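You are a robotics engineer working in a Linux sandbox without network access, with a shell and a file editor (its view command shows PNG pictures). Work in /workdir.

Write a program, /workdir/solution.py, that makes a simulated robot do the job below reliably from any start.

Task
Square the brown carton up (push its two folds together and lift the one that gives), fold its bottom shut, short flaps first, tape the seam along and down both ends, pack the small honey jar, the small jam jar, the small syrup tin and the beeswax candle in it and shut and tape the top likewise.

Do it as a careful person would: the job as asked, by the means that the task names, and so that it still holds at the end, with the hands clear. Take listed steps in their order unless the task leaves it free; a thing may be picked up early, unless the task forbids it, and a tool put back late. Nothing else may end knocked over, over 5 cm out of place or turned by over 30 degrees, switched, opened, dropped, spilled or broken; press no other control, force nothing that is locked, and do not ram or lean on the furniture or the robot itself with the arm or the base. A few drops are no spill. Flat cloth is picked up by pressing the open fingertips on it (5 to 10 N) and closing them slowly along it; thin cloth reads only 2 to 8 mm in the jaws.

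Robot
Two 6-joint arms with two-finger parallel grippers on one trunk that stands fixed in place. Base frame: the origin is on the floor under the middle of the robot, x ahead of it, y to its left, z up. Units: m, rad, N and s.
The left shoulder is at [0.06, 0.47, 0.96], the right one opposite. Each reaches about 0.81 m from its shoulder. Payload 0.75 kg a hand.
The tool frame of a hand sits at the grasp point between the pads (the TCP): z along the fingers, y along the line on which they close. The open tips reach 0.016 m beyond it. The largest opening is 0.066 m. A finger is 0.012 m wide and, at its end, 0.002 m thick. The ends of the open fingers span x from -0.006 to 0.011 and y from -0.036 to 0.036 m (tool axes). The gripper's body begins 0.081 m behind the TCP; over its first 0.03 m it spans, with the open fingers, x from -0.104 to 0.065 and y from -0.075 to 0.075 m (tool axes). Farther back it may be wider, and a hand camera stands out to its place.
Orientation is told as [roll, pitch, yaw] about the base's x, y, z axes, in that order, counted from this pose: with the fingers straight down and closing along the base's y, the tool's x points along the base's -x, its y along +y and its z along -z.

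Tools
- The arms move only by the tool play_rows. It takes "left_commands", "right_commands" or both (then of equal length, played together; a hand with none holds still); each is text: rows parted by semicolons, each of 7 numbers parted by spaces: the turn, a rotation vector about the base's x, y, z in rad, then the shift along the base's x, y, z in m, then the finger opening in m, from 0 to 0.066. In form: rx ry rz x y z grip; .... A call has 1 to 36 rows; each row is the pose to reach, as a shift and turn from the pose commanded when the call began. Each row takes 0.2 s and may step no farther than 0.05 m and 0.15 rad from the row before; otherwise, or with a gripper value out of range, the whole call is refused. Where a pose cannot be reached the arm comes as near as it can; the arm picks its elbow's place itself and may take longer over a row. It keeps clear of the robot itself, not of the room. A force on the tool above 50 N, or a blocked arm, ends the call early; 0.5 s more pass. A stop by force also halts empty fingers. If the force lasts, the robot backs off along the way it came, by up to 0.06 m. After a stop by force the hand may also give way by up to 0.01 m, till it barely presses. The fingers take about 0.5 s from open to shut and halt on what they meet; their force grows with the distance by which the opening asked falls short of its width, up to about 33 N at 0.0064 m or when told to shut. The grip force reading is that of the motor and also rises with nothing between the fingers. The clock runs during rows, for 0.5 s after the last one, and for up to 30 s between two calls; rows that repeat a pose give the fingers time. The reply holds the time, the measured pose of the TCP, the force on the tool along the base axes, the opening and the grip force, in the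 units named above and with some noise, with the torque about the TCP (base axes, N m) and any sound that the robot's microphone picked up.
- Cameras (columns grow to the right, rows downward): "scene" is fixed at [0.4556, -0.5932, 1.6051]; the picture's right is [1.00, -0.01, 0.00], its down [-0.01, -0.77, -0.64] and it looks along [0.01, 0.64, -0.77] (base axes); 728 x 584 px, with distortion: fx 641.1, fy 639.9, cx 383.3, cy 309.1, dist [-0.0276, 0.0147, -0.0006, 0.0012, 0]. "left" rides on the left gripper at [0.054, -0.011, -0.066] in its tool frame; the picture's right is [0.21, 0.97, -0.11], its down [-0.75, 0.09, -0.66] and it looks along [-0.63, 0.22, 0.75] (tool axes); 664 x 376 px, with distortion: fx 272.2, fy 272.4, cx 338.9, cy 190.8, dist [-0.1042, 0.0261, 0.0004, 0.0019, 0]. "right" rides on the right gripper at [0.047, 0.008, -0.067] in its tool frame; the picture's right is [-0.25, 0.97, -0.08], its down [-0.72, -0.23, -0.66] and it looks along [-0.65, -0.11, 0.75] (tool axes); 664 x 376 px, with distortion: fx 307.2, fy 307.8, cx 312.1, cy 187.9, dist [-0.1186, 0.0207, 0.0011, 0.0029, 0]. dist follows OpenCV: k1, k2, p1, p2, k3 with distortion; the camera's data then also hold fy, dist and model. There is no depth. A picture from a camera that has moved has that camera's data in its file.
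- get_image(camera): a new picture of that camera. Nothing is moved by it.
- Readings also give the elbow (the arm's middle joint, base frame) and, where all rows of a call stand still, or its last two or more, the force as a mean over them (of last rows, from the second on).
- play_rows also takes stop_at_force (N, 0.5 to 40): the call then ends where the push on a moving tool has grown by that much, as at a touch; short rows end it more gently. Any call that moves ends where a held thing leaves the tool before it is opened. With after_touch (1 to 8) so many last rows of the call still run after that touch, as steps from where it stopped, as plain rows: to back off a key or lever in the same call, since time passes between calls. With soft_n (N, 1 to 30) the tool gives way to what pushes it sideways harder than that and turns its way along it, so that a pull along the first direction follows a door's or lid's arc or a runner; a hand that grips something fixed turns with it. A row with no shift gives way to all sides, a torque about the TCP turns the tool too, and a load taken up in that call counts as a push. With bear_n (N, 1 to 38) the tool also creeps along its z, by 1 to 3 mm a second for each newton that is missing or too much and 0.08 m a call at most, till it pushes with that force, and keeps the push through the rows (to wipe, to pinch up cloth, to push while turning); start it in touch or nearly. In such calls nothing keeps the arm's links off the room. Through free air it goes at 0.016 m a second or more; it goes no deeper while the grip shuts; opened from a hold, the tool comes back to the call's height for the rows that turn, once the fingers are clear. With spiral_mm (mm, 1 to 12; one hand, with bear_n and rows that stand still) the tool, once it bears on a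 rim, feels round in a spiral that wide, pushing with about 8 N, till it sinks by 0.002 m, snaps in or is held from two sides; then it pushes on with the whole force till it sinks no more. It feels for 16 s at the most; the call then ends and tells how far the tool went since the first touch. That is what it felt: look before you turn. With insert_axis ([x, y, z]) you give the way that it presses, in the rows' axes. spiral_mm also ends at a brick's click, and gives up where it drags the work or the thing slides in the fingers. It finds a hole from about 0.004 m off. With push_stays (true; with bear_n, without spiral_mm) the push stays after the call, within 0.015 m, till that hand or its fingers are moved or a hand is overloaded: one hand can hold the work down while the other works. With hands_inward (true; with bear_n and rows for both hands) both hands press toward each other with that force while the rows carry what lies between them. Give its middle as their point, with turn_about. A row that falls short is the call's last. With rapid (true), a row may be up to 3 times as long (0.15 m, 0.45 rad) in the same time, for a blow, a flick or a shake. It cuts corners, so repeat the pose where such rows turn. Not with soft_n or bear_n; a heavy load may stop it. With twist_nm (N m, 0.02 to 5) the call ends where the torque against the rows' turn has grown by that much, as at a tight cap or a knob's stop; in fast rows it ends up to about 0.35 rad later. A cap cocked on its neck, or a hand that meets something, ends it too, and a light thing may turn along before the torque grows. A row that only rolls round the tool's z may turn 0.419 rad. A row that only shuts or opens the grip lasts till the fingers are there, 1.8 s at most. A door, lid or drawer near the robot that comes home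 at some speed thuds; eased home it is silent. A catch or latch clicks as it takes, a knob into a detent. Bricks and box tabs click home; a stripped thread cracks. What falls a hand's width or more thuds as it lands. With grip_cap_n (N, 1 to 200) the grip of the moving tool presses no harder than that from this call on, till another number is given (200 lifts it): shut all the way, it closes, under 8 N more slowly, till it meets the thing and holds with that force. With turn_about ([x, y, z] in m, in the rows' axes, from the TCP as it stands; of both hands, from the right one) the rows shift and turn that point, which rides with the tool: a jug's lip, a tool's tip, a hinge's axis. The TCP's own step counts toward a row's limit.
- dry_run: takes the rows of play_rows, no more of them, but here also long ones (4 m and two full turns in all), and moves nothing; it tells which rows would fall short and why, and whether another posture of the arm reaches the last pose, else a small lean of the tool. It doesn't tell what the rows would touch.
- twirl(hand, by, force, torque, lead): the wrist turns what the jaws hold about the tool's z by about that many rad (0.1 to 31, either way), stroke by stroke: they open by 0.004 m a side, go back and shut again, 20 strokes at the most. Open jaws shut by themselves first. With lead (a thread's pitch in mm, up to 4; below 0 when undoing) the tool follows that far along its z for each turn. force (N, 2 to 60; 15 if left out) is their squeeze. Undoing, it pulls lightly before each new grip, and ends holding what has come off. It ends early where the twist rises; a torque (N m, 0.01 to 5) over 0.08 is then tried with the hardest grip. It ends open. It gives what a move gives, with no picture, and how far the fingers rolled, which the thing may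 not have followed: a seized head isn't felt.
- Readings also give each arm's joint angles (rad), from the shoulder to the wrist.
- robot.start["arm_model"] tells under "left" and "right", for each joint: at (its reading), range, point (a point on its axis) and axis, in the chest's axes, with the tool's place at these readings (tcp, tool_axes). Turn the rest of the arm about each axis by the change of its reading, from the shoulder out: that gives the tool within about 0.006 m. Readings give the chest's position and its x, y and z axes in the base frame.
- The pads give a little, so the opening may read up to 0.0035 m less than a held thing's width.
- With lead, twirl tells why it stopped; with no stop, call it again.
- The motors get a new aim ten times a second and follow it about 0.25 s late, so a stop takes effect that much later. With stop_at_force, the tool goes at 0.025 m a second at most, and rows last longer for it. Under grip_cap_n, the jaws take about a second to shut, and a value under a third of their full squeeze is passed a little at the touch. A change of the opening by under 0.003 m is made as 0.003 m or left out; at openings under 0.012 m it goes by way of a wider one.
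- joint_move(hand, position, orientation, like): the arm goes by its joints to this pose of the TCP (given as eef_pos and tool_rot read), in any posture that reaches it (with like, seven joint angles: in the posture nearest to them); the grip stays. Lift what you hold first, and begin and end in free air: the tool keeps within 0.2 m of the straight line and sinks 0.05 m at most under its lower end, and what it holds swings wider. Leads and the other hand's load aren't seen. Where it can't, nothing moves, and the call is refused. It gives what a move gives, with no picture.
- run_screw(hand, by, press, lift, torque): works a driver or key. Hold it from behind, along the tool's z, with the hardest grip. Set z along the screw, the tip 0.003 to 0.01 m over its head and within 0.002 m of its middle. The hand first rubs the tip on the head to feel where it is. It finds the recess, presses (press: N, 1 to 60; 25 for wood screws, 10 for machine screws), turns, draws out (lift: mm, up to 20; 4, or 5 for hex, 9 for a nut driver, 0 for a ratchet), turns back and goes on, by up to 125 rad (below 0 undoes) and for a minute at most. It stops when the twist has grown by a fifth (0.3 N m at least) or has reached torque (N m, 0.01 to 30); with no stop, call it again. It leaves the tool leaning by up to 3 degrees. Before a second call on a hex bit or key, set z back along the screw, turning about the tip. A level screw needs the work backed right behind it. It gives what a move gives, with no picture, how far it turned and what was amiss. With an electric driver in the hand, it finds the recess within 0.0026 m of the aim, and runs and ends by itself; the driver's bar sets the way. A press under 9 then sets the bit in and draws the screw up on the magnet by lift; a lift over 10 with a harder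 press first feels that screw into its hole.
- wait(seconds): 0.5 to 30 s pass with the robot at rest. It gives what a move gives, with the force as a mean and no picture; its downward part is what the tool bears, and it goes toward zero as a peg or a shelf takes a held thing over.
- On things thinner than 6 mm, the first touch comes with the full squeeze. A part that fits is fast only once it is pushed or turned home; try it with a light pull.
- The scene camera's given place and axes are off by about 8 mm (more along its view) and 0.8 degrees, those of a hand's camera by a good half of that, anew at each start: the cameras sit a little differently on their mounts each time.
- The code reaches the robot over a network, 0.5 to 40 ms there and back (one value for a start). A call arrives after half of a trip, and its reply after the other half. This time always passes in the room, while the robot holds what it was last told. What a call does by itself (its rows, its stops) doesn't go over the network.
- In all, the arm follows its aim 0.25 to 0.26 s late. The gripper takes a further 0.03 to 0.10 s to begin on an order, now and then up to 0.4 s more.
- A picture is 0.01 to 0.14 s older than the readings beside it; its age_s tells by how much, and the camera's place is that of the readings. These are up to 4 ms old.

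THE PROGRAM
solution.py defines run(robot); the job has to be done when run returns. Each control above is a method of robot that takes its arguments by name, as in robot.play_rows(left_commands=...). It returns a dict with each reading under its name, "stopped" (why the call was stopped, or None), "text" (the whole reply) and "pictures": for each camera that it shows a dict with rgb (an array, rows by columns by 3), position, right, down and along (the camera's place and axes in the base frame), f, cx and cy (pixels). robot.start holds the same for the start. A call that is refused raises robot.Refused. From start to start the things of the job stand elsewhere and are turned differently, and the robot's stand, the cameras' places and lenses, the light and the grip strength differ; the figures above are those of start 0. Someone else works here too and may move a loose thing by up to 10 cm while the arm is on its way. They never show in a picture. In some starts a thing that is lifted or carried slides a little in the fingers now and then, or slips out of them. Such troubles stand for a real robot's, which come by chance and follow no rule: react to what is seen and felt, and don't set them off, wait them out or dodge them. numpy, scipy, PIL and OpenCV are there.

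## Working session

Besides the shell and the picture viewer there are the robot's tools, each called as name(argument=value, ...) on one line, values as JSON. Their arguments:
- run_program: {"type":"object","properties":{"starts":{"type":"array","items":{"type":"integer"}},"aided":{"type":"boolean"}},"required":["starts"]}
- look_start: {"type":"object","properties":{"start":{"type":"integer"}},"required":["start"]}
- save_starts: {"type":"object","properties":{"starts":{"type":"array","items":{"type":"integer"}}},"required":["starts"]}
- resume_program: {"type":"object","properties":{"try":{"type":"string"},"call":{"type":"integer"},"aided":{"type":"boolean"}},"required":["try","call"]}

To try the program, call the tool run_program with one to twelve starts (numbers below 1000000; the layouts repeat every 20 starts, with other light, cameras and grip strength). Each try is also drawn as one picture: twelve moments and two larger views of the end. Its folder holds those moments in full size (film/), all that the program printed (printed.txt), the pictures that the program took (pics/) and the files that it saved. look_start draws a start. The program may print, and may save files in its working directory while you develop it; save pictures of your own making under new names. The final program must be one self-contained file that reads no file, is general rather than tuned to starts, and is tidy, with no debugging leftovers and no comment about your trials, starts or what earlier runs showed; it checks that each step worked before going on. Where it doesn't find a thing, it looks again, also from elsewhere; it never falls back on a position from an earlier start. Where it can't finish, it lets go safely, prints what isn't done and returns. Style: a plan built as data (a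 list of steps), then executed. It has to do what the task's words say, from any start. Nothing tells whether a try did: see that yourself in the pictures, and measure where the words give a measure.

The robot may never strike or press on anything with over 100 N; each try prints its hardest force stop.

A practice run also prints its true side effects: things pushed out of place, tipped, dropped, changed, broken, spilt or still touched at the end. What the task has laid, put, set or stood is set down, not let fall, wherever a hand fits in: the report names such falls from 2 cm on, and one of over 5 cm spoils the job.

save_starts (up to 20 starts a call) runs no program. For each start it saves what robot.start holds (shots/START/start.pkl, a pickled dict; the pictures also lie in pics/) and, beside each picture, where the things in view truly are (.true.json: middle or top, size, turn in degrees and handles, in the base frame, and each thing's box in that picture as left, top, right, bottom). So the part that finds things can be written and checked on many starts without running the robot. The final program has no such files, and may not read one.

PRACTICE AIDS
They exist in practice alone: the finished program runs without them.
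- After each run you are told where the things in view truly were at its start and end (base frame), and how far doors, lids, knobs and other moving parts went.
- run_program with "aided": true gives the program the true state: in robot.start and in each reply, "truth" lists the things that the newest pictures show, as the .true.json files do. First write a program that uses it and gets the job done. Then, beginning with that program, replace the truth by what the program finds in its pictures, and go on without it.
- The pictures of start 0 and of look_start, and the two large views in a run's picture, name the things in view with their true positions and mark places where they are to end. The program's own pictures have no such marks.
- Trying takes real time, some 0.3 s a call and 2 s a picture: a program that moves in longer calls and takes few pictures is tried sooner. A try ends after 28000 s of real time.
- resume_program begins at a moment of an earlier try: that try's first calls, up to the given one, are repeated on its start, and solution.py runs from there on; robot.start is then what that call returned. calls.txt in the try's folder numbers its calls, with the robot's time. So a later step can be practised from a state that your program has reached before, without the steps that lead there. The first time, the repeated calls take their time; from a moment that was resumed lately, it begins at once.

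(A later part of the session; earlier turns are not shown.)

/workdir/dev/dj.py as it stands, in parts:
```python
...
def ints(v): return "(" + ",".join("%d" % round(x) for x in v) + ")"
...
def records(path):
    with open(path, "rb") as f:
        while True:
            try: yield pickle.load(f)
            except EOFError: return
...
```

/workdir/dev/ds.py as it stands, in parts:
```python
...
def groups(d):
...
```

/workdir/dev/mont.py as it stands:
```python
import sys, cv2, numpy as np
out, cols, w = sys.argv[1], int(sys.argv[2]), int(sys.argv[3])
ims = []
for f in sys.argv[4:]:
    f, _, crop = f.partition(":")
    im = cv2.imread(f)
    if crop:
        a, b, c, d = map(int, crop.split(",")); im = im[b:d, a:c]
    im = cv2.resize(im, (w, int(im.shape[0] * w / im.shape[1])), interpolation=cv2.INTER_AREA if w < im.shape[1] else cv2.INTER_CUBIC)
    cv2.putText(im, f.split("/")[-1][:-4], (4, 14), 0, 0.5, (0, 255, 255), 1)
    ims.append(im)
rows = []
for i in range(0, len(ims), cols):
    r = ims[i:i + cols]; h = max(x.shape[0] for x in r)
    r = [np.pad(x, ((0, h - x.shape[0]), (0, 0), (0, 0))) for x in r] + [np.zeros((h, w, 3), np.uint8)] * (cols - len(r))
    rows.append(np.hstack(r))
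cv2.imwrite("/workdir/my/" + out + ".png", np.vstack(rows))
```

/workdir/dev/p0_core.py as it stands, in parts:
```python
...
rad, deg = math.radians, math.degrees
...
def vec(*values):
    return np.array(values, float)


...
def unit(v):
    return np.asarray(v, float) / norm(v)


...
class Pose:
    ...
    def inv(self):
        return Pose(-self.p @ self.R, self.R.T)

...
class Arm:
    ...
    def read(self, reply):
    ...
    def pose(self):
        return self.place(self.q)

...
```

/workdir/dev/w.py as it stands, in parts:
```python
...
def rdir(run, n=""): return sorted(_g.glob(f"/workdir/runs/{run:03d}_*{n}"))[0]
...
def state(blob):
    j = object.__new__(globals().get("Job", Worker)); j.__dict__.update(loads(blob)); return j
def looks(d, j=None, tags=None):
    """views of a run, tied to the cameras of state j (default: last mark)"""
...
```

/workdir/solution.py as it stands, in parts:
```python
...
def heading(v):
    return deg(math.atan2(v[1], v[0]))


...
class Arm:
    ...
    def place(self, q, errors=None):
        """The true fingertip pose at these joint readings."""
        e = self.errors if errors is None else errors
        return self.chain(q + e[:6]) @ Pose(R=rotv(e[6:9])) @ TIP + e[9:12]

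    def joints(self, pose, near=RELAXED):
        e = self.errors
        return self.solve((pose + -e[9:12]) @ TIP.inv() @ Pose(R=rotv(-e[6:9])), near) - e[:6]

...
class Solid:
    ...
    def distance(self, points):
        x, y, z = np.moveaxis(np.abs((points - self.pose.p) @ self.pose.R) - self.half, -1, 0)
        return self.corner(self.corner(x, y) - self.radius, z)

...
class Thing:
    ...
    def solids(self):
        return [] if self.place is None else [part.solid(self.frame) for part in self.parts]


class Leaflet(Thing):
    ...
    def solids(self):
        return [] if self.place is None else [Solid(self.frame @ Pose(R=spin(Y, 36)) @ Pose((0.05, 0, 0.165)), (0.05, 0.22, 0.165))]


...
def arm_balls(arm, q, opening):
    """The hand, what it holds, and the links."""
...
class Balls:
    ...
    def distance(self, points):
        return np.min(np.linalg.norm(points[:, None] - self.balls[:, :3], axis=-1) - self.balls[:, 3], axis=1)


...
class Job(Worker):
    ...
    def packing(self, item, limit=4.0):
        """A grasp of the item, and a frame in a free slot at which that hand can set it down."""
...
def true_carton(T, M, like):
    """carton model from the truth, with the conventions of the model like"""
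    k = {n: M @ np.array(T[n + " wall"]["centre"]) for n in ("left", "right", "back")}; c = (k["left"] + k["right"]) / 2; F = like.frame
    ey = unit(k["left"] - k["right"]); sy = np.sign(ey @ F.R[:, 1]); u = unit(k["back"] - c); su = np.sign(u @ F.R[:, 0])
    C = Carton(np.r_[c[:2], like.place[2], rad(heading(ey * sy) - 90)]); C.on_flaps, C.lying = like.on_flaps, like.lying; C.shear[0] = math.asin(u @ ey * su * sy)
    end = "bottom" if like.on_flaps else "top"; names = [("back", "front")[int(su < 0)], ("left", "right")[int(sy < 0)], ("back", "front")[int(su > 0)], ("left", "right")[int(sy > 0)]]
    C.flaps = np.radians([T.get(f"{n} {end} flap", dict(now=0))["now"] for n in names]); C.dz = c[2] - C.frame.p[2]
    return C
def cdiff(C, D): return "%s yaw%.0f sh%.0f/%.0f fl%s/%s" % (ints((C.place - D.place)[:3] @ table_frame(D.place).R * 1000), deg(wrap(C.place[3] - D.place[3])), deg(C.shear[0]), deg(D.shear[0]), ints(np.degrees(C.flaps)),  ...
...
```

View /workdir/my/b.png

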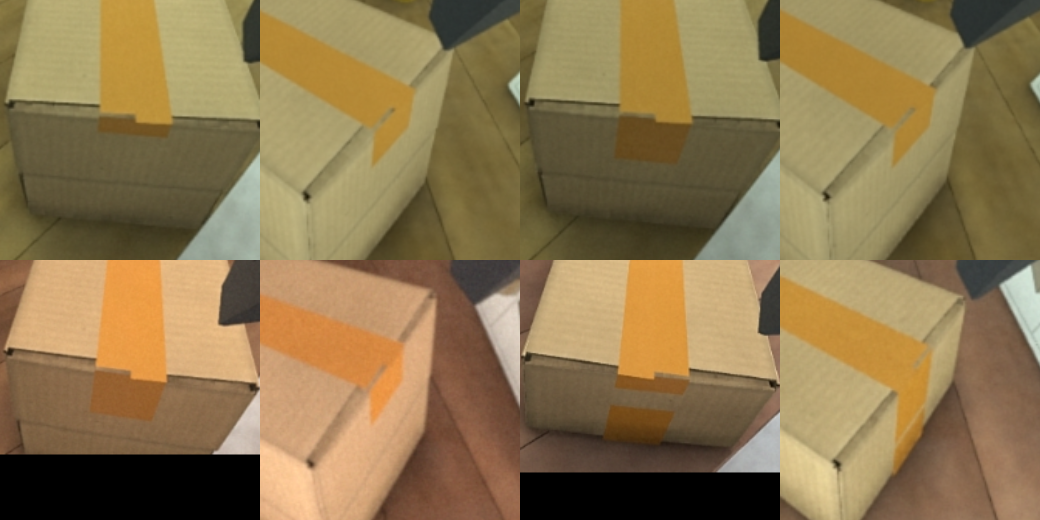

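```bash
cd /workdir/dev; cat > lat3.py <<'E'
import re, glob, sys
for r in sys.argv[1:]:
  for d in sorted(glob.glob("/workdir/runs/%03d_*" % int(r))):
    rows = []; h = ""
    for l in open(d + "/notes.txt"):
        if "heard" in l: h += "".join(w[0] for w in l.split("heard:")[1].replace(",", " ").split())
        m = re.match(r"roll \((.*?)\).*true\((.*?)\).* g(\S+)", l)
        if m: rows.append([eval(x) for x in m.groups()] + [h]); h = ""
        if l.startswith("MARK start"): h = ""; rows = []
        if l.startswith("MARK laid") and rows:
            k = next(i for i, r in enumerate(rows) if r[0][2] > 20)
            print(d[-12:], "w1", *["%d%s" % (r[1][2], r[3]) for r in rows[:k]], "| top %d" % (rows[k + 3][0][2] - 12), "err", rows[k+5][0][2] - rows[k+5][1][2], "w2", *["%d%s%s" % (r[1][2], r[3], "g%d" % r[2] if r[2] else "") for r in rows[k + 5:]]); rows = []
E
python3 lat3.py 93 94 95 96 97 98 2>&1 | cut -c1-150
```

```text
093_start201 w1 -42 -45r -29r -11r | top 0 err 3 w2 -11r -25r -48r 66s
093_start206 w1 -41 -44r -28 -10r | top -3 err 4 w2 -9r -28r -50 69s
093_start212 w1 -39 -42r -28r -10r | top -3 err 4 w2 -11r -27r -49r 67s
093_start213 w1 -42 -42r -28r -12r | top -2 err -1 w2 -8r -22r -45r 67s
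093_start218 w1 -35 -38r -22 3r | top -1 err 2 w2 -10r -26r -47r 69s
Traceback (most recent call last):
  File "/workdir/dev/lat3.py", line 5, in <module>
    for l in open(d + "/notes.txt"):
             ~~~~^^^^^^^^^^^^^^^^^^
FileNotFoundError: [Errno 2] No such file or directory: '/workdir/runs/094_start212/notes.txt'
```

```bash
cd /workdir/dev; sed -i 's|glob.glob("/workdir/runs/%03d_\*" % int(r))|f[:-10] for f in glob.glob("/workdir/runs/%03d_*/notes.txt" % int(r))|' lat3.py; python3 lat3.py 88 89 90 91 92 95 96 97 98 2>&1 | cut -c1-150
```

```text
096_start213 w1 -42 -44r -31r -12r | top -2 err -1 w2 -9r -24r -44r 68s
097_start302 w1 -40 -43r -25 -9r | top -31 err 2 w2 -10 -8 -9 -23 -43 57
097_start303 w1 -43 -45r -31r -14r | top -3 err 2 w2 -10g-1 -15rg-4 -32rg-8 -49rg-9 66sg-9
097_start304 w1 -44 -47r -32 -15r | top -29 err 3 w2 -6 -6 -6 -21 -34 55
097_start309 w1 -39 -41r -33 -13r | top -1 err 1 w2 -14g-2 -18g-6 -18rg-10 -31rg-13 -48rg-15 63sg-12
097_start309 w1 -42 -46r -35 -18r | top -1 err 0 w2 -14g-2 -19g-6 -20rg-10 -29rg-12 -49rg-12 63sg-12
097_start310 w1 -44r -36 -17 | top -3 err 2 w2 -16g-2 -14g-5 -16g-8 -12g-10 -14g-13 -15rg-16 -27rg-17 -45rg-17 61sg-15
097_start311 w1 -40 -41r -27 -10 | top -3 err -4 w2 -14rg-4 -30g-7 -50rg-9 66sg-7
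098_start304 w1 -40 -43r -28 -11 | top -6 err -7 w2 6 5 4 4 3 77r
098_start304 w1 -42 -44r -28 -12r | top -6 err -7 w2 5 5 5 4 6 76
098_start304 w1 -40 -42r -28 -11 | top -6 err -5 w2 4 12 11 13 13rg-4 74r
098_start308 w1 -40 -42r -27 -9r | top -2 err 0 w2 -8r -25r -47r 71s
098_start308 w1 -40 -43r -25 -9r | top -3 err 0 w2 -7r -23r -46r 68s
098_start308 w1 -39r -25 -8 | top -1 err 2 w2 -10 -10r -25r -41r 71s
098_start311 w1 -39r -22 -3 | top -3 err 1 w2 -9g-1 -12g-2 -18g-8 -32rg-11 -48rg-13 67sg-10
098_start315 w1 -37r -23 -5 | top -3 err 0 w2 -8 -7r -26r -47r 69s
098_start316 w1 -43r -31r -13 | top -2 err -1 w2 -6r -23r -44r 71s
098_start316 w1 -40 -42r -29r -12r | top -2 err -3 w2 -5 -6r -23r -41r 70s
098_start317 w1 -39r -25 -8r | top -2 err 1 w2 -5r -25 -46 70
098_start317 w1 -36r -26 -8r | top -2 err 0 w2 -4r -24r -47r 72s
098_start317 w1 -38r -31 -13r | top -2 err 1 w2 -7 -7r -26r -45r 70s
098_start319 w1 -38r -25 -7 | top 1 err 4 w2 -11r -27r -49r 65s
098_start319 w1 -37 -43r -31r -16r | top 0 err 3 w2 -11r -25 -47 66
098_start319 w1 -40r -27 -11r | top 0 err 4 w2 -12r -28 -49r 65s
```

```bash
cd /workdir/dev; awk '/MARK fold_long:top/{c++} c==1' ../runs/098_start311/notes.txt | grep -v '^   ' | cut -c1-220; cat ../runs/098_start311/printed.txt | cut -c1-200; tail -22 ../runs/098_start311/calls.txt | cut -c1-130; ls ../runs/098_start311/pics/*.png | sort -V | tail -8; ls ../runs/098_start311/film; grep -B3 -A8 "TROUBLE pack the jam" ../runs/098_start311/notes.txt | cut -c1-160
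```

```text
MARK fold_long:top call 426 t=836.7
easiest dragging (50, 180) 0.1
pinch 0.0027 R(41,-85,84) e(0,2,-2) F(-7,-6,6) kb=90 kt=46 fb=90 ft=54 lb=90 lt=89 lw=88 rb=90 rt=89
easiest packing - drag d
dragged L(52,227,214) e(0,0,-2) F(-2,-9,1) R(42,-86,85) e(1,1,0) F(14,-5,-2) kb=90 kt=46 fb=90 ft=54 lb=90 lt=89 lw=88 rb=90 rt=89
easiest look 0 0
easiest look 0 0
track 0.77 moved3 (0,0,0) yaw-0 sh2/2 fl(53,87,44,88)/(53,89,46,89)
MARK aslant call 435 t=857.0
again 2 True ta0.91/169(-1,1,0)
picked tape gun right w0.022 score 0.91 26.9
MARK gun call 445 t=882.4
easiest look 0 0
track 0.76 moved1 (0,-1,0) yaw-0 sh2/2 fl(53,87,44,88)/(53,89,46,89)
TEXT 449 heard: thud | stopped in row 6 (right hand): the held thing left the tool; the commanded pose is now the measured one
TROUBLE tape the top the move was stopped (stopped in row 6 (right hand): the held thing left the tool; the commanded pose is now the measured one) [1904, 1874, 1808, 1191, 1175]
again 3 False ta0.52/169(84,-257,-87)
again 4 False ta0.56/169(84,-257,-87)
again 5 True ta0.60/353(1,2,0)
easiest look 0 0
easiest look 0 0
track 0.78 moved1 (0,0,0) yaw-0 sh2/2 fl(53,87,44,88)/(53,89,46,89)
MARK aslant call 471 t=914.2
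TROUBLE tape the top the right hand cannot get at the tape gun [1903, 1784, 2200, 1339, 1781]
easiest look 0 0
easiest look 0 0
track 0.76 moved0 (0,0,0) yaw-0 sh2/2 fl(53,87,45,88)/(53,89,46,89)
MARK aslant call 481 t=929.8
TROUBLE tape the top the right hand cannot get at the tape gun [1903, 1784, 2200, 1339, 1781]
Could not pack the jam jar: the move was stopped (stopped in row 1 (right hand): the held thing left the tool; the commanded pose is now the measured one)
Could not tape the top: the move was stopped (stopped in row 6 (right hand): the held thing left the tool; the commanded pose is now the measured one)
Could not tape the top: the right hand cannot get at the tape gun
Could not tape the top: the right hand cannot get at the tape gun
NOT DONE tape:top
465 905.6 s get_image
466 908.2 s play_rows
467 910.9 s play_rows
468 910.9 s get_image
469 914.2 s play_rows
470 914.2 s get_image
471 914.3 s get_image
472 918.3 s play_rows
473 919.1 s play_rows
474 920.0 s play_rows
475 920.7 s play_rows
476 923.8 s play_rows
477 926.4 s play_rows
478 926.4 s get_image
479 929.8 s play_rows
480 929.8 s get_image
481 929.8 s get_image
482 933.8 s play_rows
483 934.5 s play_rows
484 935.4 s play_rows
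485 936.1 s play_rows
486 939.5 s play_rows
../runs/098_start311/pics/497_right.png
../runs/098_start311/pics/499_right.png
../runs/098_start311/pics/502_left.png
../runs/098_start311/pics/504_right.png
../runs/098_start311/pics/505_scene.png
../runs/098_start311/pics/512_left.png
../runs/098_start311/pics/514_right.png
../runs/098_start311/pics/515_scene.png
00_0s.png
01_95s.png
02_140s.png
03_257s.png
04_355s.png
05_520s.png
06_569s.png
07_644s.png
08_726s.png
09_857s.png
10_896s.png
11_939s.png
again 2 True ja0.51/52(1,-1)
picked jam jar right w0.051 score 0.51 0.0
TEXT 284 stopped in row 1 (right hand): the held thing left the tool; the commanded pose is now the measured one
TROUBLE pack the jam jar the move was stopped (stopped in row 1 (right hand): the held thing left the tool; the commanded pose is now the measured one) [2024, 1
again 3 True ja0.88/132(-3,-1)
easiest look 0 0
easiest look 0 0
track 0.67 moved0 (-1,-1,0) yaw-0 sh2/2 fl(-10,0,-11,1)/(-11,0,-11,0)
easiest packing 2.4 (9,4) right (-30,-52,0)
again 2 True ja0.52/59(2,-2)
picked jam jar right w0.051 score 0.52 27.1
put jam jar (-2,1,-1)
```

```bash
cd /workdir/dev; cat p3_things.py
```

```text
# ---------------------------------------------------------------- loose things

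def colour_classes(tones):
    redness, yellowness, light = np.moveaxis(tones, -1, 0)
    return {"red": redness - 0.5 * yellowness > 0.5,
            "yellow": (redness + yellowness + 0.6 * light.clip(0) > 0.95) & (yellowness > redness) & (redness > 0),
            "green": (redness < -0.13) & (yellowness > 0.05),
            "white": greyness(tones) & (light > 0.15)}


def ring(radius, height, x=0.0, y=0.0, count=12):
    angles = np.arange(count) * 2 * np.pi / count
    return np.column_stack([x + radius * np.cos(angles), y + radius * np.sin(angles), np.full(count, height)])


def stroke(start, end, count=8):
    return np.linspace(start, end, count)


class Solid:
    """A box; with a radius, grown by that much round its upright edges."""

    def __init__(self, pose, half, radius=0.0):
        self.pose, self.half, self.radius = pose, np.array(half, float), radius

    def distance(self, points):
        x, y, z = np.moveaxis(np.abs((points - self.pose.p) @ self.pose.R) - self.half, -1, 0)
        return self.corner(self.corner(x, y) - self.radius, z)

    def hides(self, points, eye):
        """Whether the lines from the eye to the points pass through its box."""
        start, ways = self.pose.inv() @ eye, (points - eye) @ self.pose.R + 1e-9
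        ends = np.stack([(self.half - start) / ways, (-self.half - start) / ways])
        enter, leave = ends.min(axis=0).max(axis=-1), ends.max(axis=0).min(axis=-1)
        return (0 < enter) & (enter < leave) & (leave < 1 - 0.003 / np.linalg.norm(ways, axis=-1))

    @staticmethod
    def corner(a, b):
        return np.where((a > 0) & (b > 0), np.hypot(a, b), np.maximum(a, b))


def in_sight(points, eye, solids):
    return ~np.any([solid.hides(points, eye) for solid in solids], axis=0)


class Part:
    """An upright part of a thing: a box of size (length, width), or a cylinder of size (diameter,)."""

    def __init__(self, size, low, high, x=0.0, y=0.0, shows=True):
        self.size, self.low, self.high, self.middle, self.shows = size, low, high, vec(x, y, 0), shows
        if len(size) == 1:
            self.corners = ring(size[0] * 0.503, 0, x, y, 28)
        else:
            ends = self.middle + vec(*size, 0) / 2 * [(1, 1, 0), (-1, 1, 0), (-1, -1, 0), (1, -1, 0), (1, 1, 0)]
            self.corners = np.vstack([stroke(a, b, round(norm(b - a) / 0.006) + 1)[1:] for a, b in zip(ends, ends[1:])])

    def solid(self, frame):
        pose, height = frame @ Pose(self.middle + Z * (self.low + self.high) / 2), self.high - self.low
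        if len(self.size) == 1:
            return Solid(pose, (0, 0, height / 2), self.size[0] / 2)
        return Solid(pose, vec(*self.size, height) / 2)

    def outline(self, eye):
        """Points on the edges that show from the eye, each with the ways along the edge and out from it."""
        along = np.roll(self.corners, -1, axis=0) - self.corners
        middles = self.corners + along / 2
        along /= np.linalg.norm(along, axis=1, keepdims=True)
        out = np.cross(along, Z)
        facing = np.sum((eye - middles) * out, axis=1) > 0
        rows = [np.hstack([middles + Z * self.high, along, out])[facing | (eye[2] > self.high)],
                np.hstack([middles + Z * self.low, along, out])[facing | (eye[2] < self.low)]]
        for i in np.flatnonzero(facing != np.roll(facing, 1)):
            rows += [np.r_[self.corners[i] + Z * z, Z, out[i]] for z in np.arange(self.low + 0.004, self.high - 0.002, 0.006)]
        return np.vstack(rows)


class Thing:
    """Something that stands on the table. Probes (colour, weight, points) find it; its parts' edges place it exactly."""

    least_score = 0.6

    def __init__(self, name, probes, parts=(), yaws=(0,), rim=None):
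        self.name, self.probes, self.parts, self.yaws, self.rim = name, probes, parts, yaws, rim
        self.place = self.home = None

    @property
    def frame(self):
        return table_frame(self.place)

    def solids(self):
        return [] if self.place is None else [part.solid(self.frame) for part in self.parts]


class Leaflet(Thing):
    """The leaning board; its place is the middle of its lower edge."""

    def solids(self):
        return [] if self.place is None else [Solid(self.frame @ Pose(R=spin(Y, 36)) @ Pose((0.05, 0, 0.165)), (0.05, 0.22, 0.165))]


class Item(Thing):
    """Something to pack. Its first part is its body; the rim is that of the part which shows most from above."""

    weight, vantage = 1.3, Pose(Z * -0.08)

    def __init__(self, name, colour, top_weight, parts, yaws=(0,), rim=0):
        probes = [(colour, 0.4, ring(0.018, 0.03)), (colour, top_weight, ring(0.014, 0.062)), (colour, -0.3, ring(0.045, 0.03))]
        super().__init__(name, probes, parts, yaws, parts[rim])
        size, self.height = parts[0].size, parts[-1].high
        self.is_round, self.least_score = len(size) == 1, 0.48 if top_weight < 0 else 0.66
        self.balls = vec(*((side * (size[0] - size[-1]) * 0.6, 0, z, size[-1] / 2)
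                           for side in (-1, 1) for z in (size[-1] / 2, self.height - size[-1] / 2)))

    def grips(self):
        """Ways to hold it: the fingertips' pose in its frame, its width there, and a cost."""
        turns = range(0, 360, 15 if self.is_round else 90)
        return [(Pose(Z * (self.rim.high - 0.01), aim(turn, tilt, roll)) @ TIP, self.parts[0].size[0 if turn % 180 else -1],
                 abs(tilt - 15) / 100 + roll / 1000 + 0.1 * (turn % 180 and not self.is_round))
                for turn in turns for tilt in (5, 15, 22, 30, 42) for roll in (0, 180)]


class Gun(Thing):
    """The tape gun; x runs from the handle to the nose, z is up as it lies."""

    weight, vantage = 4.4, Pose((0.04, 0, -0.08), spin(Y, 28))
    is_round, handle, roller, plate = False, vec(-0.05, -0.0168, 0.029), vec(0.1415, -0.0505, 0.029), vec(0.1, -0.03, 0)
    balls = vec(*((x, -0.0168, 0.029, 0.018) for x in np.linspace(-0.14, -0.04, 5)), *np.c_[ring(0.027, 0.029, 0.037, 0.0095, 6), [0.03] * 6],
                (0.105, -0.03, 0.029, 0.029), (0.1415, -0.0505, 0.015, 0.014), (0.1415, -0.0505, 0.042, 0.014))

    def __init__(self):
        super().__init__(
            "tape gun",
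            [("red", 0.35, ring(0.026, 0.055, 0.037, 0.0095)), ("yellow", 0.3, ring(0.045, 0.055, 0.037, 0.0095)),
             ("red", 0.35, stroke((-0.145, -0.0168, 0.03), (-0.04, -0.0168, 0.03)))],
            [Part((0.12, 0.022), 0.013, 0.045, -0.0935, -0.0168), Part((0.106,), 0.005, 0.053, 0.037, 0.0095),
             Part((0.073,), 0.053, 0.054, 0.037, 0.0095), Part((0.075, 0.07), 0, 0.056, 0.116, -0.03, shows=False)],
            range(0, 360, 5))

    def grips(self):
        return [(Pose(self.handle, aim(turn, 0, 180)) @ TIP, 0.022, abs(turn) / 20) for turn in (0, 6, -6, 11, -11)]

    def sagged(self, degrees):
        return Pose(self.handle, spin(Y, degrees)) @ Pose(-self.handle)


def make_things():
    honey = Item("honey jar", "yellow", -0.3, [Part((0.052,), 0.001, 0.054), Part((0.049,), 0.060, 0.068)], rim=1)
    jam = Item("jam jar", "red", -0.3, [Part((0.052,), 0.001, 0.048), Part((0.049,), 0.054, 0.062)], rim=1)
    tin = Item("syrup tin", "green", 0.2, [Part((0.052, 0.036), 0.001, 0.062), Part((0.02,), 0.066, 0.071)], range(0, 180, 10))
    candle = Item("candle", "yellow", 0.2, [Part((0.0448,), 0.001, 0.055)])
    leaflet = Leaflet("leaflet", [("white", 1.0, stroke((0.015, -0.2, 0.01), (0.015, 0.2, 0.01), 40)),
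                                  ("white", -1.0, stroke((-0.012, -0.2, 0.0), (-0.012, 0.2, 0.0), 40)),
                                  ("white", -0.3, stroke((0.01, -0.225, 0.01), (0.01, 0.225, 0.01), 2))], yaws=range(-60, 61, 3))
    return (honey, jam, tin, candle), Gun(), leaflet


class Votes:
    """Maps of the table that tell, for a height over it, what the views agree on there."""

    CELL = 0.003

    def __init__(self, views, level, screens=(), low=(0.14, -0.78), high=(0.92, 0.78)):
        self.views, self.maps = views, {}
        self.grid = lattice(*(np.arange(a, b, self.CELL) for a, b in zip(low, high)), [level])[:, :, 0]
        self.open = [in_sight(self.grid + Z * 0.045, view.pose.p, screens) for view in views]

    def layer(self, height):
        """The share of each colour, and under "edge" the way that edges run, as a complex number of twice their angle."""
        if height not in self.maps:
            sums, seen = {}, 0
            for view, is_open in zip(self.views, self.open):
                pixels = view.project((self.grid + Z * height).astype(np.float32))
                (ux, vx), (uy, vy) = (np.moveaxis(np.gradient(pixels, axis=axis), -1, 0) for axis in (0, 1))
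                weight = np.sqrt(np.abs(ux * vy - uy * vx)).clip(0, 2) / 2 * view.shows(pixels) * is_open
                colours = contrasts(view.colours(pixels))
                slope = np.gradient(colours, axis=0) + 1j * np.gradient(colours, axis=1)
                found = dict(colour_classes(view.tones(pixels)),
                             edge=np.sum(slope ** 2, axis=2) / (np.sum(np.abs(slope) ** 2, axis=2) + 0.01))
                sums = {name: sums.get(name, 0) + weight * value for name, value in found.items()}
                seen = seen + weight
            self.maps[height] = {name: np.pad(value / np.maximum(seen, 0.5 + len(self.views) / 10), 80) for name, value in sums.items()}
        return self.maps[height]

    def clear_of(self, solids, margin):
        return np.all([solid.distance(self.grid + Z * 0.03) > margin for solid in solids], axis=0)

    def gather(self, name, points, factors):
        votes, (rows, columns) = self.layer(points[0, 2])[name], self.grid.shape[:2]
        shifts = np.round(points[:, :2] / self.CELL).astype(int) + 80
        return sum(votes[i:i + rows, j:j + columns] * factor for (i, j), factor in zip(shifts, factors)).real / len(points)

    def scores(self, thing):
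        """For each cell, how well the thing fits there, and at which yaw."""
        if thing not in self.maps:
            best, yaws = np.full(self.grid.shape[:2], -1.0), np.zeros(self.grid.shape[:2])
            for yaw in thing.yaws:
                turn = spin(Z, yaw).T
                score = sum(self.gather(colour, points @ turn, itertools.repeat(weight)) for colour, weight, points in thing.probes)
                if thing.rim:
                    points, _, out = np.hsplit(thing.rim.outline(Z)[:len(thing.rim.corners)], 3)
                    score = score + self.gather("edge", points @ turn, (out @ turn @ (1, -1j, 0)) ** 2)
                yaws[score > best] = rad(yaw)
                best = np.maximum(best, score)
            self.maps[thing] = best, yaws
        return self.maps[thing]

    def search(self, thing, allowed=True):
        scores, yaws = self.scores(thing)
        scores = np.where(allowed, scores, -1)
        cell = np.unravel_index(scores.argmax(), scores.shape)
        return scores[cell], np.r_[self.grid[cell], yaws[cell]]


def contrasts(colours):
    """Colours on a scale on which a change of hue counts for more than one of brightness."""
    roots = np.sqrt(colours)
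    return roots - 0.6 * roots.mean(axis=-1, keepdims=True)


def strongest_edges(view, points, along, out, reach):
    """For each edge point: the sharpest change of colour across it within reach, the step across, and the change."""
    pixels, normals = across(view, points, along, out)
    span = reach * view.focus[0] / np.linalg.norm(points - view.pose.p, axis=1) + 2
    offsets = np.arange(-math.ceil(span.max()) - 1, math.ceil(span.max()) + 1.1, 0.5)
    colours = contrasts(view.colours(pixels[:, None] + offsets[:, None] * normals[:, None]))
    change = np.linalg.norm(colours[:, 4:] - colours[:, :-4], axis=2)
    offsets = offsets[2:-2]
    best = (change * np.exp(-0.5 * (offsets / span[:, None]) ** 2) * (np.abs(offsets) <= span[:, None])).argmax(axis=1)
    found = pixels + offsets[best, None] * normals
    return found, normals, span, change[np.arange(len(best)), best] * view.shows(pixels) * view.shows(found)


def thing_edges(view, thing, frame, reach):
    rows = np.vstack([part.outline(frame.inv() @ view.pose.p) for part in thing.parts if part.shows])
    points, along, out = np.hsplit(rows, 3)
    found, normals, span, change = strongest_edges(view, frame @ points, along @ frame.R.T, out @ frame.R.T, reach)
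    good = change > 0.5
    return points[good], found[good], (normals / (1 + span / 2)[:, None])[good]


def refine(thing, views, place, reaches):
    """Fits the place to the thing's edges; returns how many edge points agree with it."""
    def misses():
        frame = table_frame(place)
        return np.concatenate([np.sum((view.project(frame @ points, pose) - found) * weights, axis=1)
                               for view, pose, (points, found, weights) in zip(views, poses, edges)])

    poses, expected = [view.pose for view in views], place.copy()
    for reach in reaches:
        edges = [thing_edges(view, thing, table_frame(place), reach) for view in views]
        adjust([(place, expected, vec(0.02, 0.02, 0.0005, 0.5 if len(thing.yaws) > 1 else 1e-4))], misses)
    return np.sum(np.exp(-(2 * misses()) ** 2))


def locate(thing, votes, allowed=True):
    """Finds the thing in the votes' views; tells whether it is there."""
    score, place = votes.search(thing, allowed)
    thing.score = score
    if score < thing.least_score:
        return False
    if thing.parts:
        views = [view for view in votes.views if view.holds(view.project(place[:3] + Z * 0.03))]
        views = sorted(views, key=lambda view: norm(view.pose.p - place[:3]) / view.focus[0])[:8]
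        thing.support = refine(thing, views, place, (0.004, 0.002, 0.001))
    thing.place = place
    return True


def bare_table(votes, flat):
    """Where the views agree on bare table top, in the tone that it has round the flat carton, or on card."""
    rim = flat @ (ring(1, 0, count=60) * (0.2, 0.28, 0) - Y * 0.085)
    samples = np.vstack([view.tones(pixels[view.holds(pixels)]) for view in votes.views for pixels in [view.project(rim)]])
    wood = np.median(samples[~greyness(samples)], axis=0)
    bare, seen = 0, 0
    for view in votes.views:
        pixels = view.project(votes.grid)
        tones = view.tones(pixels)
        other = np.any(list(colour_classes(tones).values()), axis=0) | greyness(tones)
        strength = tones[..., :2] @ wood[:2] / (wood[:2] @ wood[:2])
        alike = ((np.linalg.norm(tones[..., :2] - strength[..., None] * wood[:2], axis=-1) < 0.05)
                 & (strength > 0.55) & (strength < 1.35) & (np.abs(tones[..., 2] - wood[2]) < 0.55))
        alike |= cardness(tones) > 0.5
        bare = bare + (view.shows(pixels) & alike)
        seen = seen + (view.shows(pixels) & (alike | ~other))
    return (bare >= 3) & (bare > 0.6 * seen)


def best_run(values):
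    """First and last index of the stretch with the greatest sum."""
    sums = np.r_[0, np.cumsum(values)]
    end = np.argmax(sums - np.minimum.accumulate(sums))
    return np.argmin(sums[:end + 1]), end - 1


def find_table(votes, flat):
    """The table as the rectangle that holds most bare top and least else, and the spots on it that are surely table."""
    bare = bare_table(votes, flat)
    gains, points = np.where(bare[::2, ::2], 1.0, -0.7).ravel(), votes.grid[::2, ::2].reshape(-1, 3) - flat.p
    best = (0, None)
    for yaw in range(-44, 45):
        cells = np.round((points @ spin(Z, yaw))[:, :2] / 0.01).astype(int) + 150
        limits = np.array([(140, 160), (130, 160)])
        for axis in (1, 0, 1, 0):
            band = (cells[:, 1 - axis] >= limits[1 - axis, 0]) & (cells[:, 1 - axis] <= limits[1 - axis, 1])
            profile = np.bincount(cells[band, axis], gains[band])
            limits[axis] = best_run(profile - 1e-6)
        gain = profile[limits[0, 0]:limits[0, 1] + 1].sum()
        if gain > best[0]:
            middle = flat.p + spin(Z, yaw) @ vec(*(limits.mean(axis=1) - 150) * 0.01, -0.4)
            best = (gain, Solid(Pose(middle, spin(Z, yaw)), (*(np.ptp(limits, axis=1) + 1) * 0.005, 0.4)))
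    sure = (cv2.blur(bare.astype(float), (31, 31)) > 0.7) & (best[1].distance(votes.grid - Z * 0.1) < -0.055)
    return best[1], votes.grid[::5, ::5][sure[::5, ::5]]
```

```bash
cd /workdir/dev; R=../runs/098_start311; python3 mont.py a 2 700 $R/film/10_896s.png $R/film/11_939s.png $R/pics/515_scene.png $R/pics/470_right.png; ls $R/pics | grep -E '^4[4-7].*png' | tr '\n' ' '
```

```text
457_left.png 459_right.png 460_scene.png 466_left.png 468_right.png 469_scene.png 472_right.png 473_scene.png [ WARN:0@0.059] global loadsave.cpp:275 findDecoder imread_('../runs/098_start311/pics/470_right.png'): can't open/read file: check file path/integrity
Traceback (most recent call last):
  File "/workdir/dev/mont.py", line 9, in <module>
    im = cv2.resize(im, (w, int(im.shape[0] * w / im.shape[1])), interpolation=cv2.INTER_AREA if w < im.shape[1] else cv2.INTER_CUBIC)
                                ^^^^^^^^
AttributeError: 'NoneType' object has no attribute 'shape'
```

View /workdir/my/a.png

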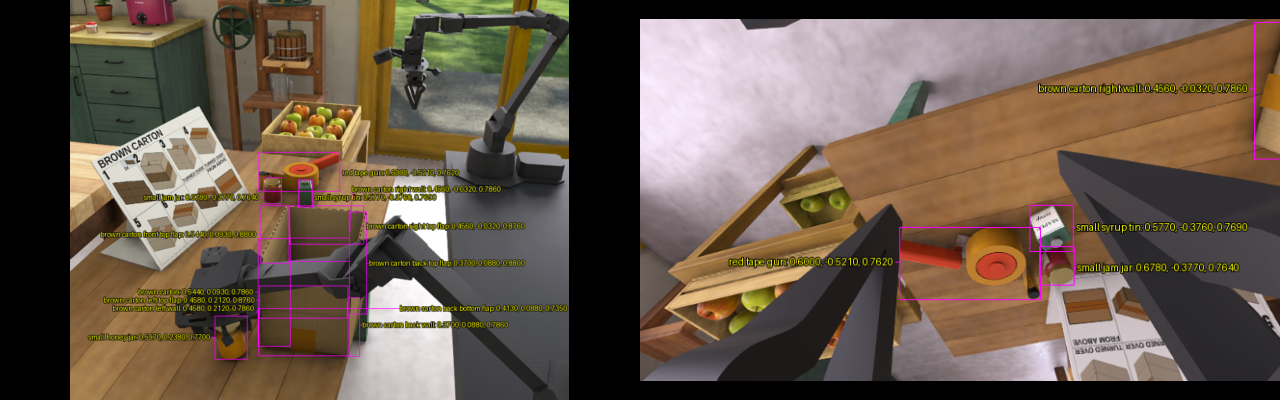

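```bash
cd /workdir/dev; R=../runs/098_start311; python3 mont.py a 2 600 $R/film/10_896s.png $R/film/11_939s.png $R/pics/515_scene.png $R/pics/497_right.png; python3 - <<'E'
exec(open("w.py").read())
for r in list(records(rdir(98,311)+"/looks.pkl"))[-14:]:
    g=r["T"].get("red tape gun"); print(r["n"], r["cam"], "red tape gun" in r["fresh"], g)
E
```

```text
439 scene True {'name': 'red tape gun', 'centre': [0.383, -0.535, 0.774], 'size': [0.307, 0.125, 0.058], 'yaw': -22.0, 'tilt': 0, 'foot_top_z': [0.745, 0.803], 'handles': [[0.29, -0.516, 0.774]]}
447 left True {'name': 'red tape gun', 'centre': [0.64, -0.512, 1.186], 'size': [0.307, 0.125, 0.058], 'yaw': -23.0, 'tilt': 134, 'foot_top_z': [1.057, 1.314], 'handles': [[0.566, -0.465, 1.223]]}
448 scene True {'name': 'red tape gun', 'centre': [0.64, -0.512, 1.186], 'size': [0.307, 0.125, 0.058], 'yaw': -23.0, 'tilt': 134, 'foot_top_z': [1.057, 1.314], 'handles': [[0.566, -0.465, 1.223]]}
457 scene True {'name': 'red tape gun', 'centre': [0.705, -0.634, 0.774], 'size': [0.307, 0.125, 0.058], 'yaw': 87.0, 'tilt': 0, 'foot_top_z': [0.745, 0.803], 'handles': [[0.717, -0.728, 0.774]]}
459 right True {'name': 'red tape gun', 'centre': [0.705, -0.634, 0.774], 'size': [0.307, 0.125, 0.058], 'yaw': 87.0, 'tilt': 0, 'foot_top_z': [0.745, 0.803], 'handles': [[0.717, -0.728, 0.774]]}
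461 right True {'name': 'red tape gun', 'centre': [0.705, -0.634, 0.774], 'size': [0.307, 0.125, 0.058], 'yaw': 87.0, 'tilt': 0, 'foot_top_z': [0.745, 0.803], 'handles': [[0.717, -0.728, 0.774]]}
463 right False {'name': 'red tape gun', 'centre': [0.705, -0.634, 0.774], 'size': [0.307, 0.125, 0.058], 'yaw': 87.0, 'tilt': 0, 'foot_top_z': [0.745, 0.803], 'handles': [[0.717, -0.728, 0.774]]}
465 right True {'name': 'red tape gun', 'centre': [0.705, -0.634, 0.774], 'size': [0.307, 0.125, 0.058], 'yaw': 87.0, 'tilt': 0, 'foot_top_z': [0.745, 0.803], 'handles': [[0.717, -0.728, 0.774]]}
468 left False {'name': 'red tape gun', 'centre': [0.705, -0.634, 0.774], 'size': [0.307, 0.125, 0.058], 'yaw': 87.0, 'tilt': 0, 'foot_top_z': [0.745, 0.803], 'handles': [[0.717, -0.728, 0.774]]}
470 right False {'name': 'red tape gun', 'centre': [0.705, -0.634, 0.774], 'size': [0.307, 0.125, 0.058], 'yaw': 87.0, 'tilt': 0, 'foot_top_z': [0.745, 0.803], 'handles': [[0.717, -0.728, 0.774]]}
471 scene False {'name': 'red tape gun', 'centre': [0.705, -0.634, 0.774], 'size': [0.307, 0.125, 0.058], 'yaw': 87.0, 'tilt': 0, 'foot_top_z': [0.745, 0.803], 'handles': [[0.717, -0.728, 0.774]]}
478 left False {'name': 'red tape gun', 'centre': [0.705, -0.634, 0.774], 'size': [0.307, 0.125, 0.058], 'yaw': 87.0, 'tilt': 0, 'foot_top_z': [0.745, 0.803], 'handles': [[0.717, -0.728, 0.774]]}
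480 right False {'name': 'red tape gun', 'centre': [0.705, -0.634, 0.774], 'size': [0.307, 0.125, 0.058], 'yaw': 87.0, 'tilt': 0, 'foot_top_z': [0.745, 0.803], 'handles': [[0.717, -0.728, 0.774]]}
481 scene False {'name': 'red tape gun', 'centre': [0.705, -0.634, 0.774], 'size': [0.307, 0.125, 0.058], 'yaw': 87.0, 'tilt': 0, 'foot_top_z': [0.745, 0.803], 'handles': [[0.717, -0.728, 0.774]]}
```

View /workdir/my/a.png

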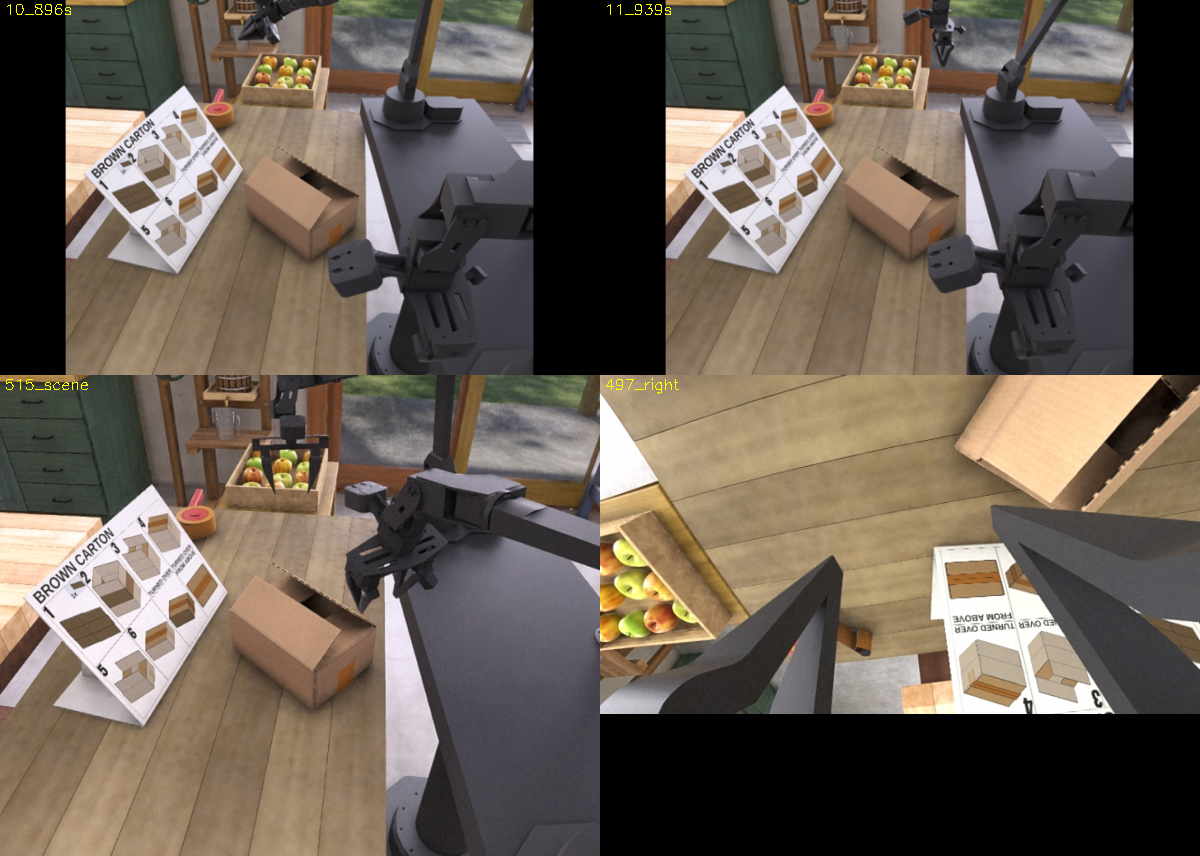

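```bash
cd /workdir/dev; cat > t2.py <<'E'
exec(open("w.py").read())
for d in sorted(glob.glob("/workdir/runs/09[78]_*")):
    out=[]
    for r in records(d+"/looks.pkl"):
        if r["tag"]=="gun" and r["cam"]=="scene" and "red tape gun" in r["fresh"]:
            s=state(r["state"])
            if s.right not in s.held: continue
            g=r["T"]["red tape gun"]; H=s.right.pose.inv()@s.M
            c,h=H@np.array(g["centre"]),H@np.array(g["handles"][0]); held=s.held[s.right][1]
            c0,h0=held@(Z*0.029),held@vec(-.094,-.0168,0.029)
            u=unit((c-h)*(1,0,1)); t=-h[0]/u[0]
            out.append("ang%.0f along%.0f depth%.0f"%(deg(math.atan2(u[2],abs(u[0]))), t*1000, (h[2]+t*u[2])*1000))
    print(d[-12:],*out, sep=" | ")
print(ints(c0*1000),ints(h0*1000))
E
python3 t2.py; sed -n 440,452p ../runs/098_start311/calls.txt; grep -h "^picked" ../runs/09*/notes.txt | awk '{print $NF}' | sort -n | head -8 | tr '\n' ' '; grep -l "left the tool" ../runs/*/notes.txt
```

```text
097_start302 | ang27 along36 depth-18
097_start303 | ang40 along26 depth-28
097_start304 | ang15 along33 depth-16
097_start309 | ang50 along32 depth-23 | ang49 along32 depth-24
097_start310 | ang29 along38 depth-18
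097_start311 | ang50 along26 depth-24
098_start304 | ang18 along35 depth-18 | ang4 along40 depth-15 | ang4 along38 depth-15
098_start308 | ang-1 along37 depth-12 | ang-1 along38 depth-15 | ang2 along38 depth-16
098_start311 | ang48 along27 depth-27 | ang49 along25 depth-24
098_start314
098_start315 | ang-1 along43 depth-17
098_start316 | ang4 along41 depth-15 | ang4 along41 depth-15
098_start317 | ang26 along35 depth-24 | ang26 along34 depth-23 | ang29 along33 depth-25
098_start319 | ang1 along45 depth-20 | ang2 along46 depth-20 | ang-0 along45 depth-20
(47,-17,-18) (-47,0,-18)
440 866.3 s play_rows
441 869.2 s play_rows
442 870.1 s play_rows
443 874.0 s play_rows
444 881.0 s play_rows
445 882.4 s joint_move
446 884.9 s play_rows
447 884.9 s get_image
448 885.0 s get_image
449 888.0 s play_rows
450 888.7 s play_rows
451 891.5 s play_rows
452 892.2 s joint_move
0.0 19.4 19.9 20.5 23.3 23.4 23.5 23.7 ../runs/063_start8/notes.txt
../runs/084_start138/notes.txt
../runs/098_start311/notes.txt
```

```bash
cd /workdir/dev; for f in ../runs/063_start8 ../runs/084_start138; do grep -B3 -A1 "left the tool" $f/notes.txt | cut -c1-150; echo; done; echo picks $(cat ../runs/0[6-9]*/notes.txt | grep -c ^picked) gun $(cat ../runs/0[6-9]*/notes.txt | grep -c "^picked tape"); grep -l ^picked ../runs/*/notes.txt | sed 's/.*start//; s|/.*||' | sort -un | wc -l; awk '/MARK pack:b/{c++} c==1' ../runs/098_start315/notes.txt | cut -c1-200; grep -E "packing|^put|^picked" ../runs/098_start315/notes.txt | cut -c1-100
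```

```text
guess (-1,-19,0) yaw-5 sh0/-14 fl(48,87,0,87)/(38,69,-37,-8) dz-1
far L(15,22,84) e(13,-8,34) F(8,-1,22) R(-14,-40,71) e(8,-10,20) F(-1,-7,19) kb=32 fb=-35 lb=55 lw=64 rb=-12
guess (23,-25,0) yaw-16 sh0/-25 fl(28,90,90,90)/(32,55,-35,-12) dz-1
TEXT 66 stopped in row 3 (left hand): the held thing left the tool; the commanded pose is now the measured one
TROUBLE the move was stopped (stopped in row 3 (left hand): the held thing left the tool; the commanded pose is now the measured one)

    (-53,-48,0) yaw-1 sh-13/-55
far 20 L(70,30,141) e(8,5,38) F(12,-7,17) R(22,-67,37) e(-3,-2,-1) F(4,3,0) kb=7 fb=-18 ft=3 lb=21 lw=30 rb=-5
    (-49,-46,0) yaw-4 sh-13/-58
TEXT 145 stopped in row 20 (left hand): the held thing left the tool; the commanded pose is now the measured one
TROUBLE the move was stopped (stopped in row 20 (left hand): the held thing left the tool; the commanded pose is now the measured one)

picks 166 gun 34
31
MARK pack:b:1 call 282 t=579.2
easiest packing 1.2 (18,4) right (36,3,0)
again 2 True sy1.08/81(0,0,-1)
picked syrup tin right w0.036 score 1.08 32.8
TEXT 298 stopped in row 5 (right hand): the force on the tool passed its limit at 50 N (the readings are from after the stop); the commanded pose is now the measured one
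TROUBLE pack the syrup tin the move was stopped (stopped in row 5 (right hand): the force on the tool passed its limit at 50 N (the readings are from after the stop); the commanded pose is now the mea
TEXT 303 stopped in row 6 (right hand): the arm was blocked; the commanded pose is now the measured one
TROUBLE take the hands clear the move was stopped (stopped in row 6 (right hand): the arm was blocked; the commanded pose is now the measured one) [2048, 1439, 1191, 1175]
TEXT 308 stopped in row 3 (right hand): the force on the tool passed its limit at 50 N (the readings are from after the stop); the commanded pose is now the measured one
TROUBLE take the hands clear the move was stopped (stopped in row 3 (right hand): the force on the tool passed its limit at 50 N (the readings are from after the stop); the commanded pose is now the m
TEXT 313 stopped in row 4 (right hand): the force on the tool passed its limit at 50 N (the readings are from after the stop); the commanded pose is now the measured one
TROUBLE take the hands clear the move was stopped (stopped in row 4 (right hand): the force on the tool passed its limit at 50 N (the readings are from after the stop); the commanded pose is now the m
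picked honey jar right w0.051 score 0.83 33.4
put honey jar (-2,-1,1)
picked candle left w0.043 score 1.17 32.9
put candle (-2,2,0)
easiest packing - drag d
picked tape gun right w0.022 score 0.98 32.9
put tape gun (-2,-2,-2)
easiest packing 0.9 (13,1000) right (34,-70,0)
picked honey jar right w0.051 score 0.89 32.8
put honey jar (-2,1,0)
easiest packing - drag d
easiest packing 1.5 (14,-4) left (-30,-52,0)
picked jam jar left w0.051 score 0.73 32.1
put jam jar (-2,0,2)
easiest packing 1.2 (18,4) right (36,3,0)
picked syrup tin right w0.036 score 1.08 32.8
```

```bash
cd /workdir/dev; R=../runs/098_start315; ls $R/film | tail -3; ls $R/pics/*.png | sort -V | tail -5;  python3 -c "
import cv2; im=cv2.imread('$R/film.png'); print(im.shape); cv2.imwrite('/workdir/my/a.png', im[-520:])"
```

```text
09_542s.png
10_579s.png
11_625s.png
../runs/098_start315/pics/311_left.png
../runs/098_start315/pics/313_right.png
../runs/098_start315/pics/314_scene.png
../runs/098_start315/pics/316_right.png
../runs/098_start315/pics/317_scene.png
(1000, 1280, 3)
```

View /workdir/my/a.png

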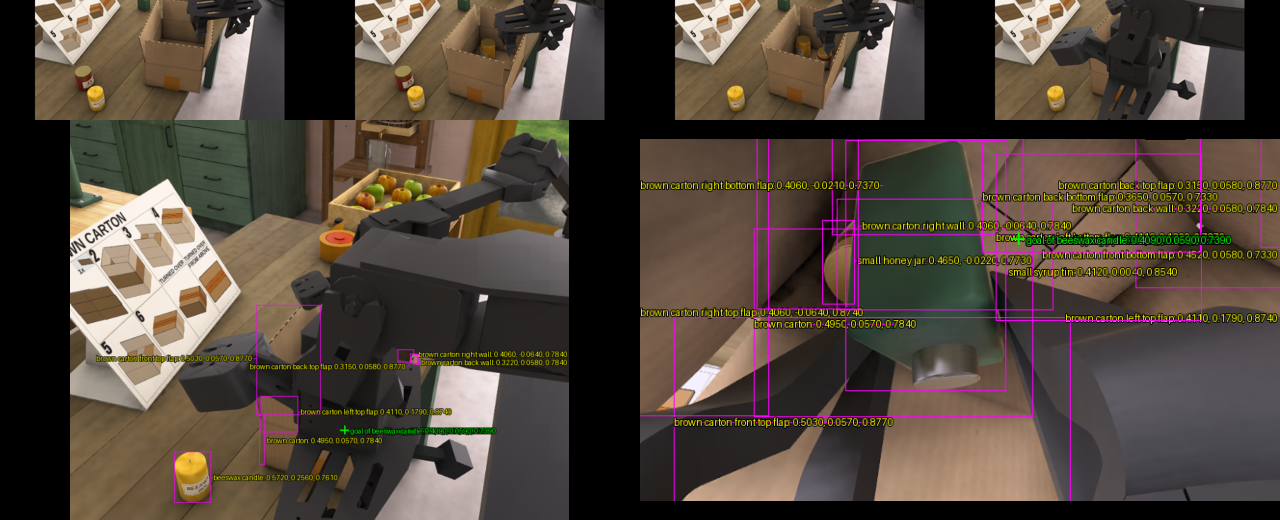

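```bash
cd /workdir/dev; R=../runs/098_start315; grep -m1 "TROUBLE pack" $R/notes.txt | sed 's/.*\[/[/'; sed -n '2024,2032p' $R/solution.py; sed -n 290,300p $R/calls.txt | tr '\n' ' '; cat > t3.py <<'E'
exec(open("w.py").read())
d=rdir(98,315); L=list(records(d+"/looks.pkl")); r=L[-1]; s=state(r["state"]); print(r["n"], cdiff(s.carton,true_carton(r["T"],s.M,s.carton)))
note=print
tin=s.items[2]; arm,grip,w,floor,place=s.packing(tin); pose=floor@place@grip; F=floor.inv()
print("tilt",deg(math.acos(-pose.R[2,2])),"az",heading(pose.R[:,2]),"x axis",pose.R[:,0], "carton",s.carton.place)
for rise in (0,0.018,0.05,0.07,0.09,0.12,0.15,0.21):
    q=arm.joints(pose+Z*rise); B=arm_balls(arm,q,w); D=np.array([x.distance(B[:,:3])-B[:,3] for x in s.carton.solids()]); i,k=np.unravel_index(D.argmin(),D.shape)
    print(rise,q.round(2),"gap %.0f"%(D.min()*1000),"solid",i,"ball",k,ints(F@B[k,:3]*1000))
E
python3 t3.py
```

```text
[2026, 1175]
        self.travel(self.other(arm), mirrored(self.other(arm), *REST))
        self.travel(arm, pose + Z * 0.21)
        self.go({arm: [pose + Z * 0.09] * 2}, step=0.02)
        self.settle({arm: pose + Z * 0.09}, 0.002, 2)
        self.put(arm, floor @ place)
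        self.packed[item], item.place = place, None
        self.go({arm: [pose + Z * 0.18]})

    def check_packed(self, item):
290 593.7 s play_rows 291 594.6 s play_rows 292 595.7 s play_rows 293 599.5 s play_rows 294 600.5 s play_rows 295 601.6 s play_rows 296 603.9 s play_rows 297 609.9 s play_rows 298 611.4 s play_rows 299 612.1 s play_rows 300 613.0 s play_rows 285 (0,-1,0) yaw0 sh1/1 fl(-8,1,-9,0)/(-9,0,-9,0)
easiest packing 1.2 (18,4) right (36,3,0)
tilt 29.999999999999993 az 44.499582398594264 x axis [-0.618 -0.607 -0.5  ] carton [ 0.419  0.059  0.73  -0.009]
0 [ 0.93  1.    0.95 -0.06  0.71  0.3 ] gap 18 solid 7 ball 11 (35,-85,124)
0.018 [ 0.93  0.97  0.94 -0.06  0.75  0.3 ] gap 18 solid 7 ball 11 (35,-85,142)
0.05 [ 0.93  0.92  0.92 -0.05  0.81  0.28] gap 18 solid 7 ball 11 (35,-85,174)
0.07 [ 0.93  0.89  0.9  -0.04  0.86  0.28] gap 21 solid 7 ball 11 (35,-85,194)
0.09 [ 0.93  0.87  0.87 -0.04  0.91  0.27] gap 33 solid 7 ball 11 (35,-85,214)
0.12 [ 0.93  0.85  0.82 -0.03  0.99  0.26] gap 38 solid 4 ball 7 (51,-7,161)
0.15 [ 0.93  0.84  0.73 -0.03  1.08  0.24] gap 43 solid 4 ball 7 (51,-7,191)
0.21 [ 0.93  0.92  0.38 -0.02  1.35  0.22] gap 79 solid 4 ball 7 (51,-7,251)
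```

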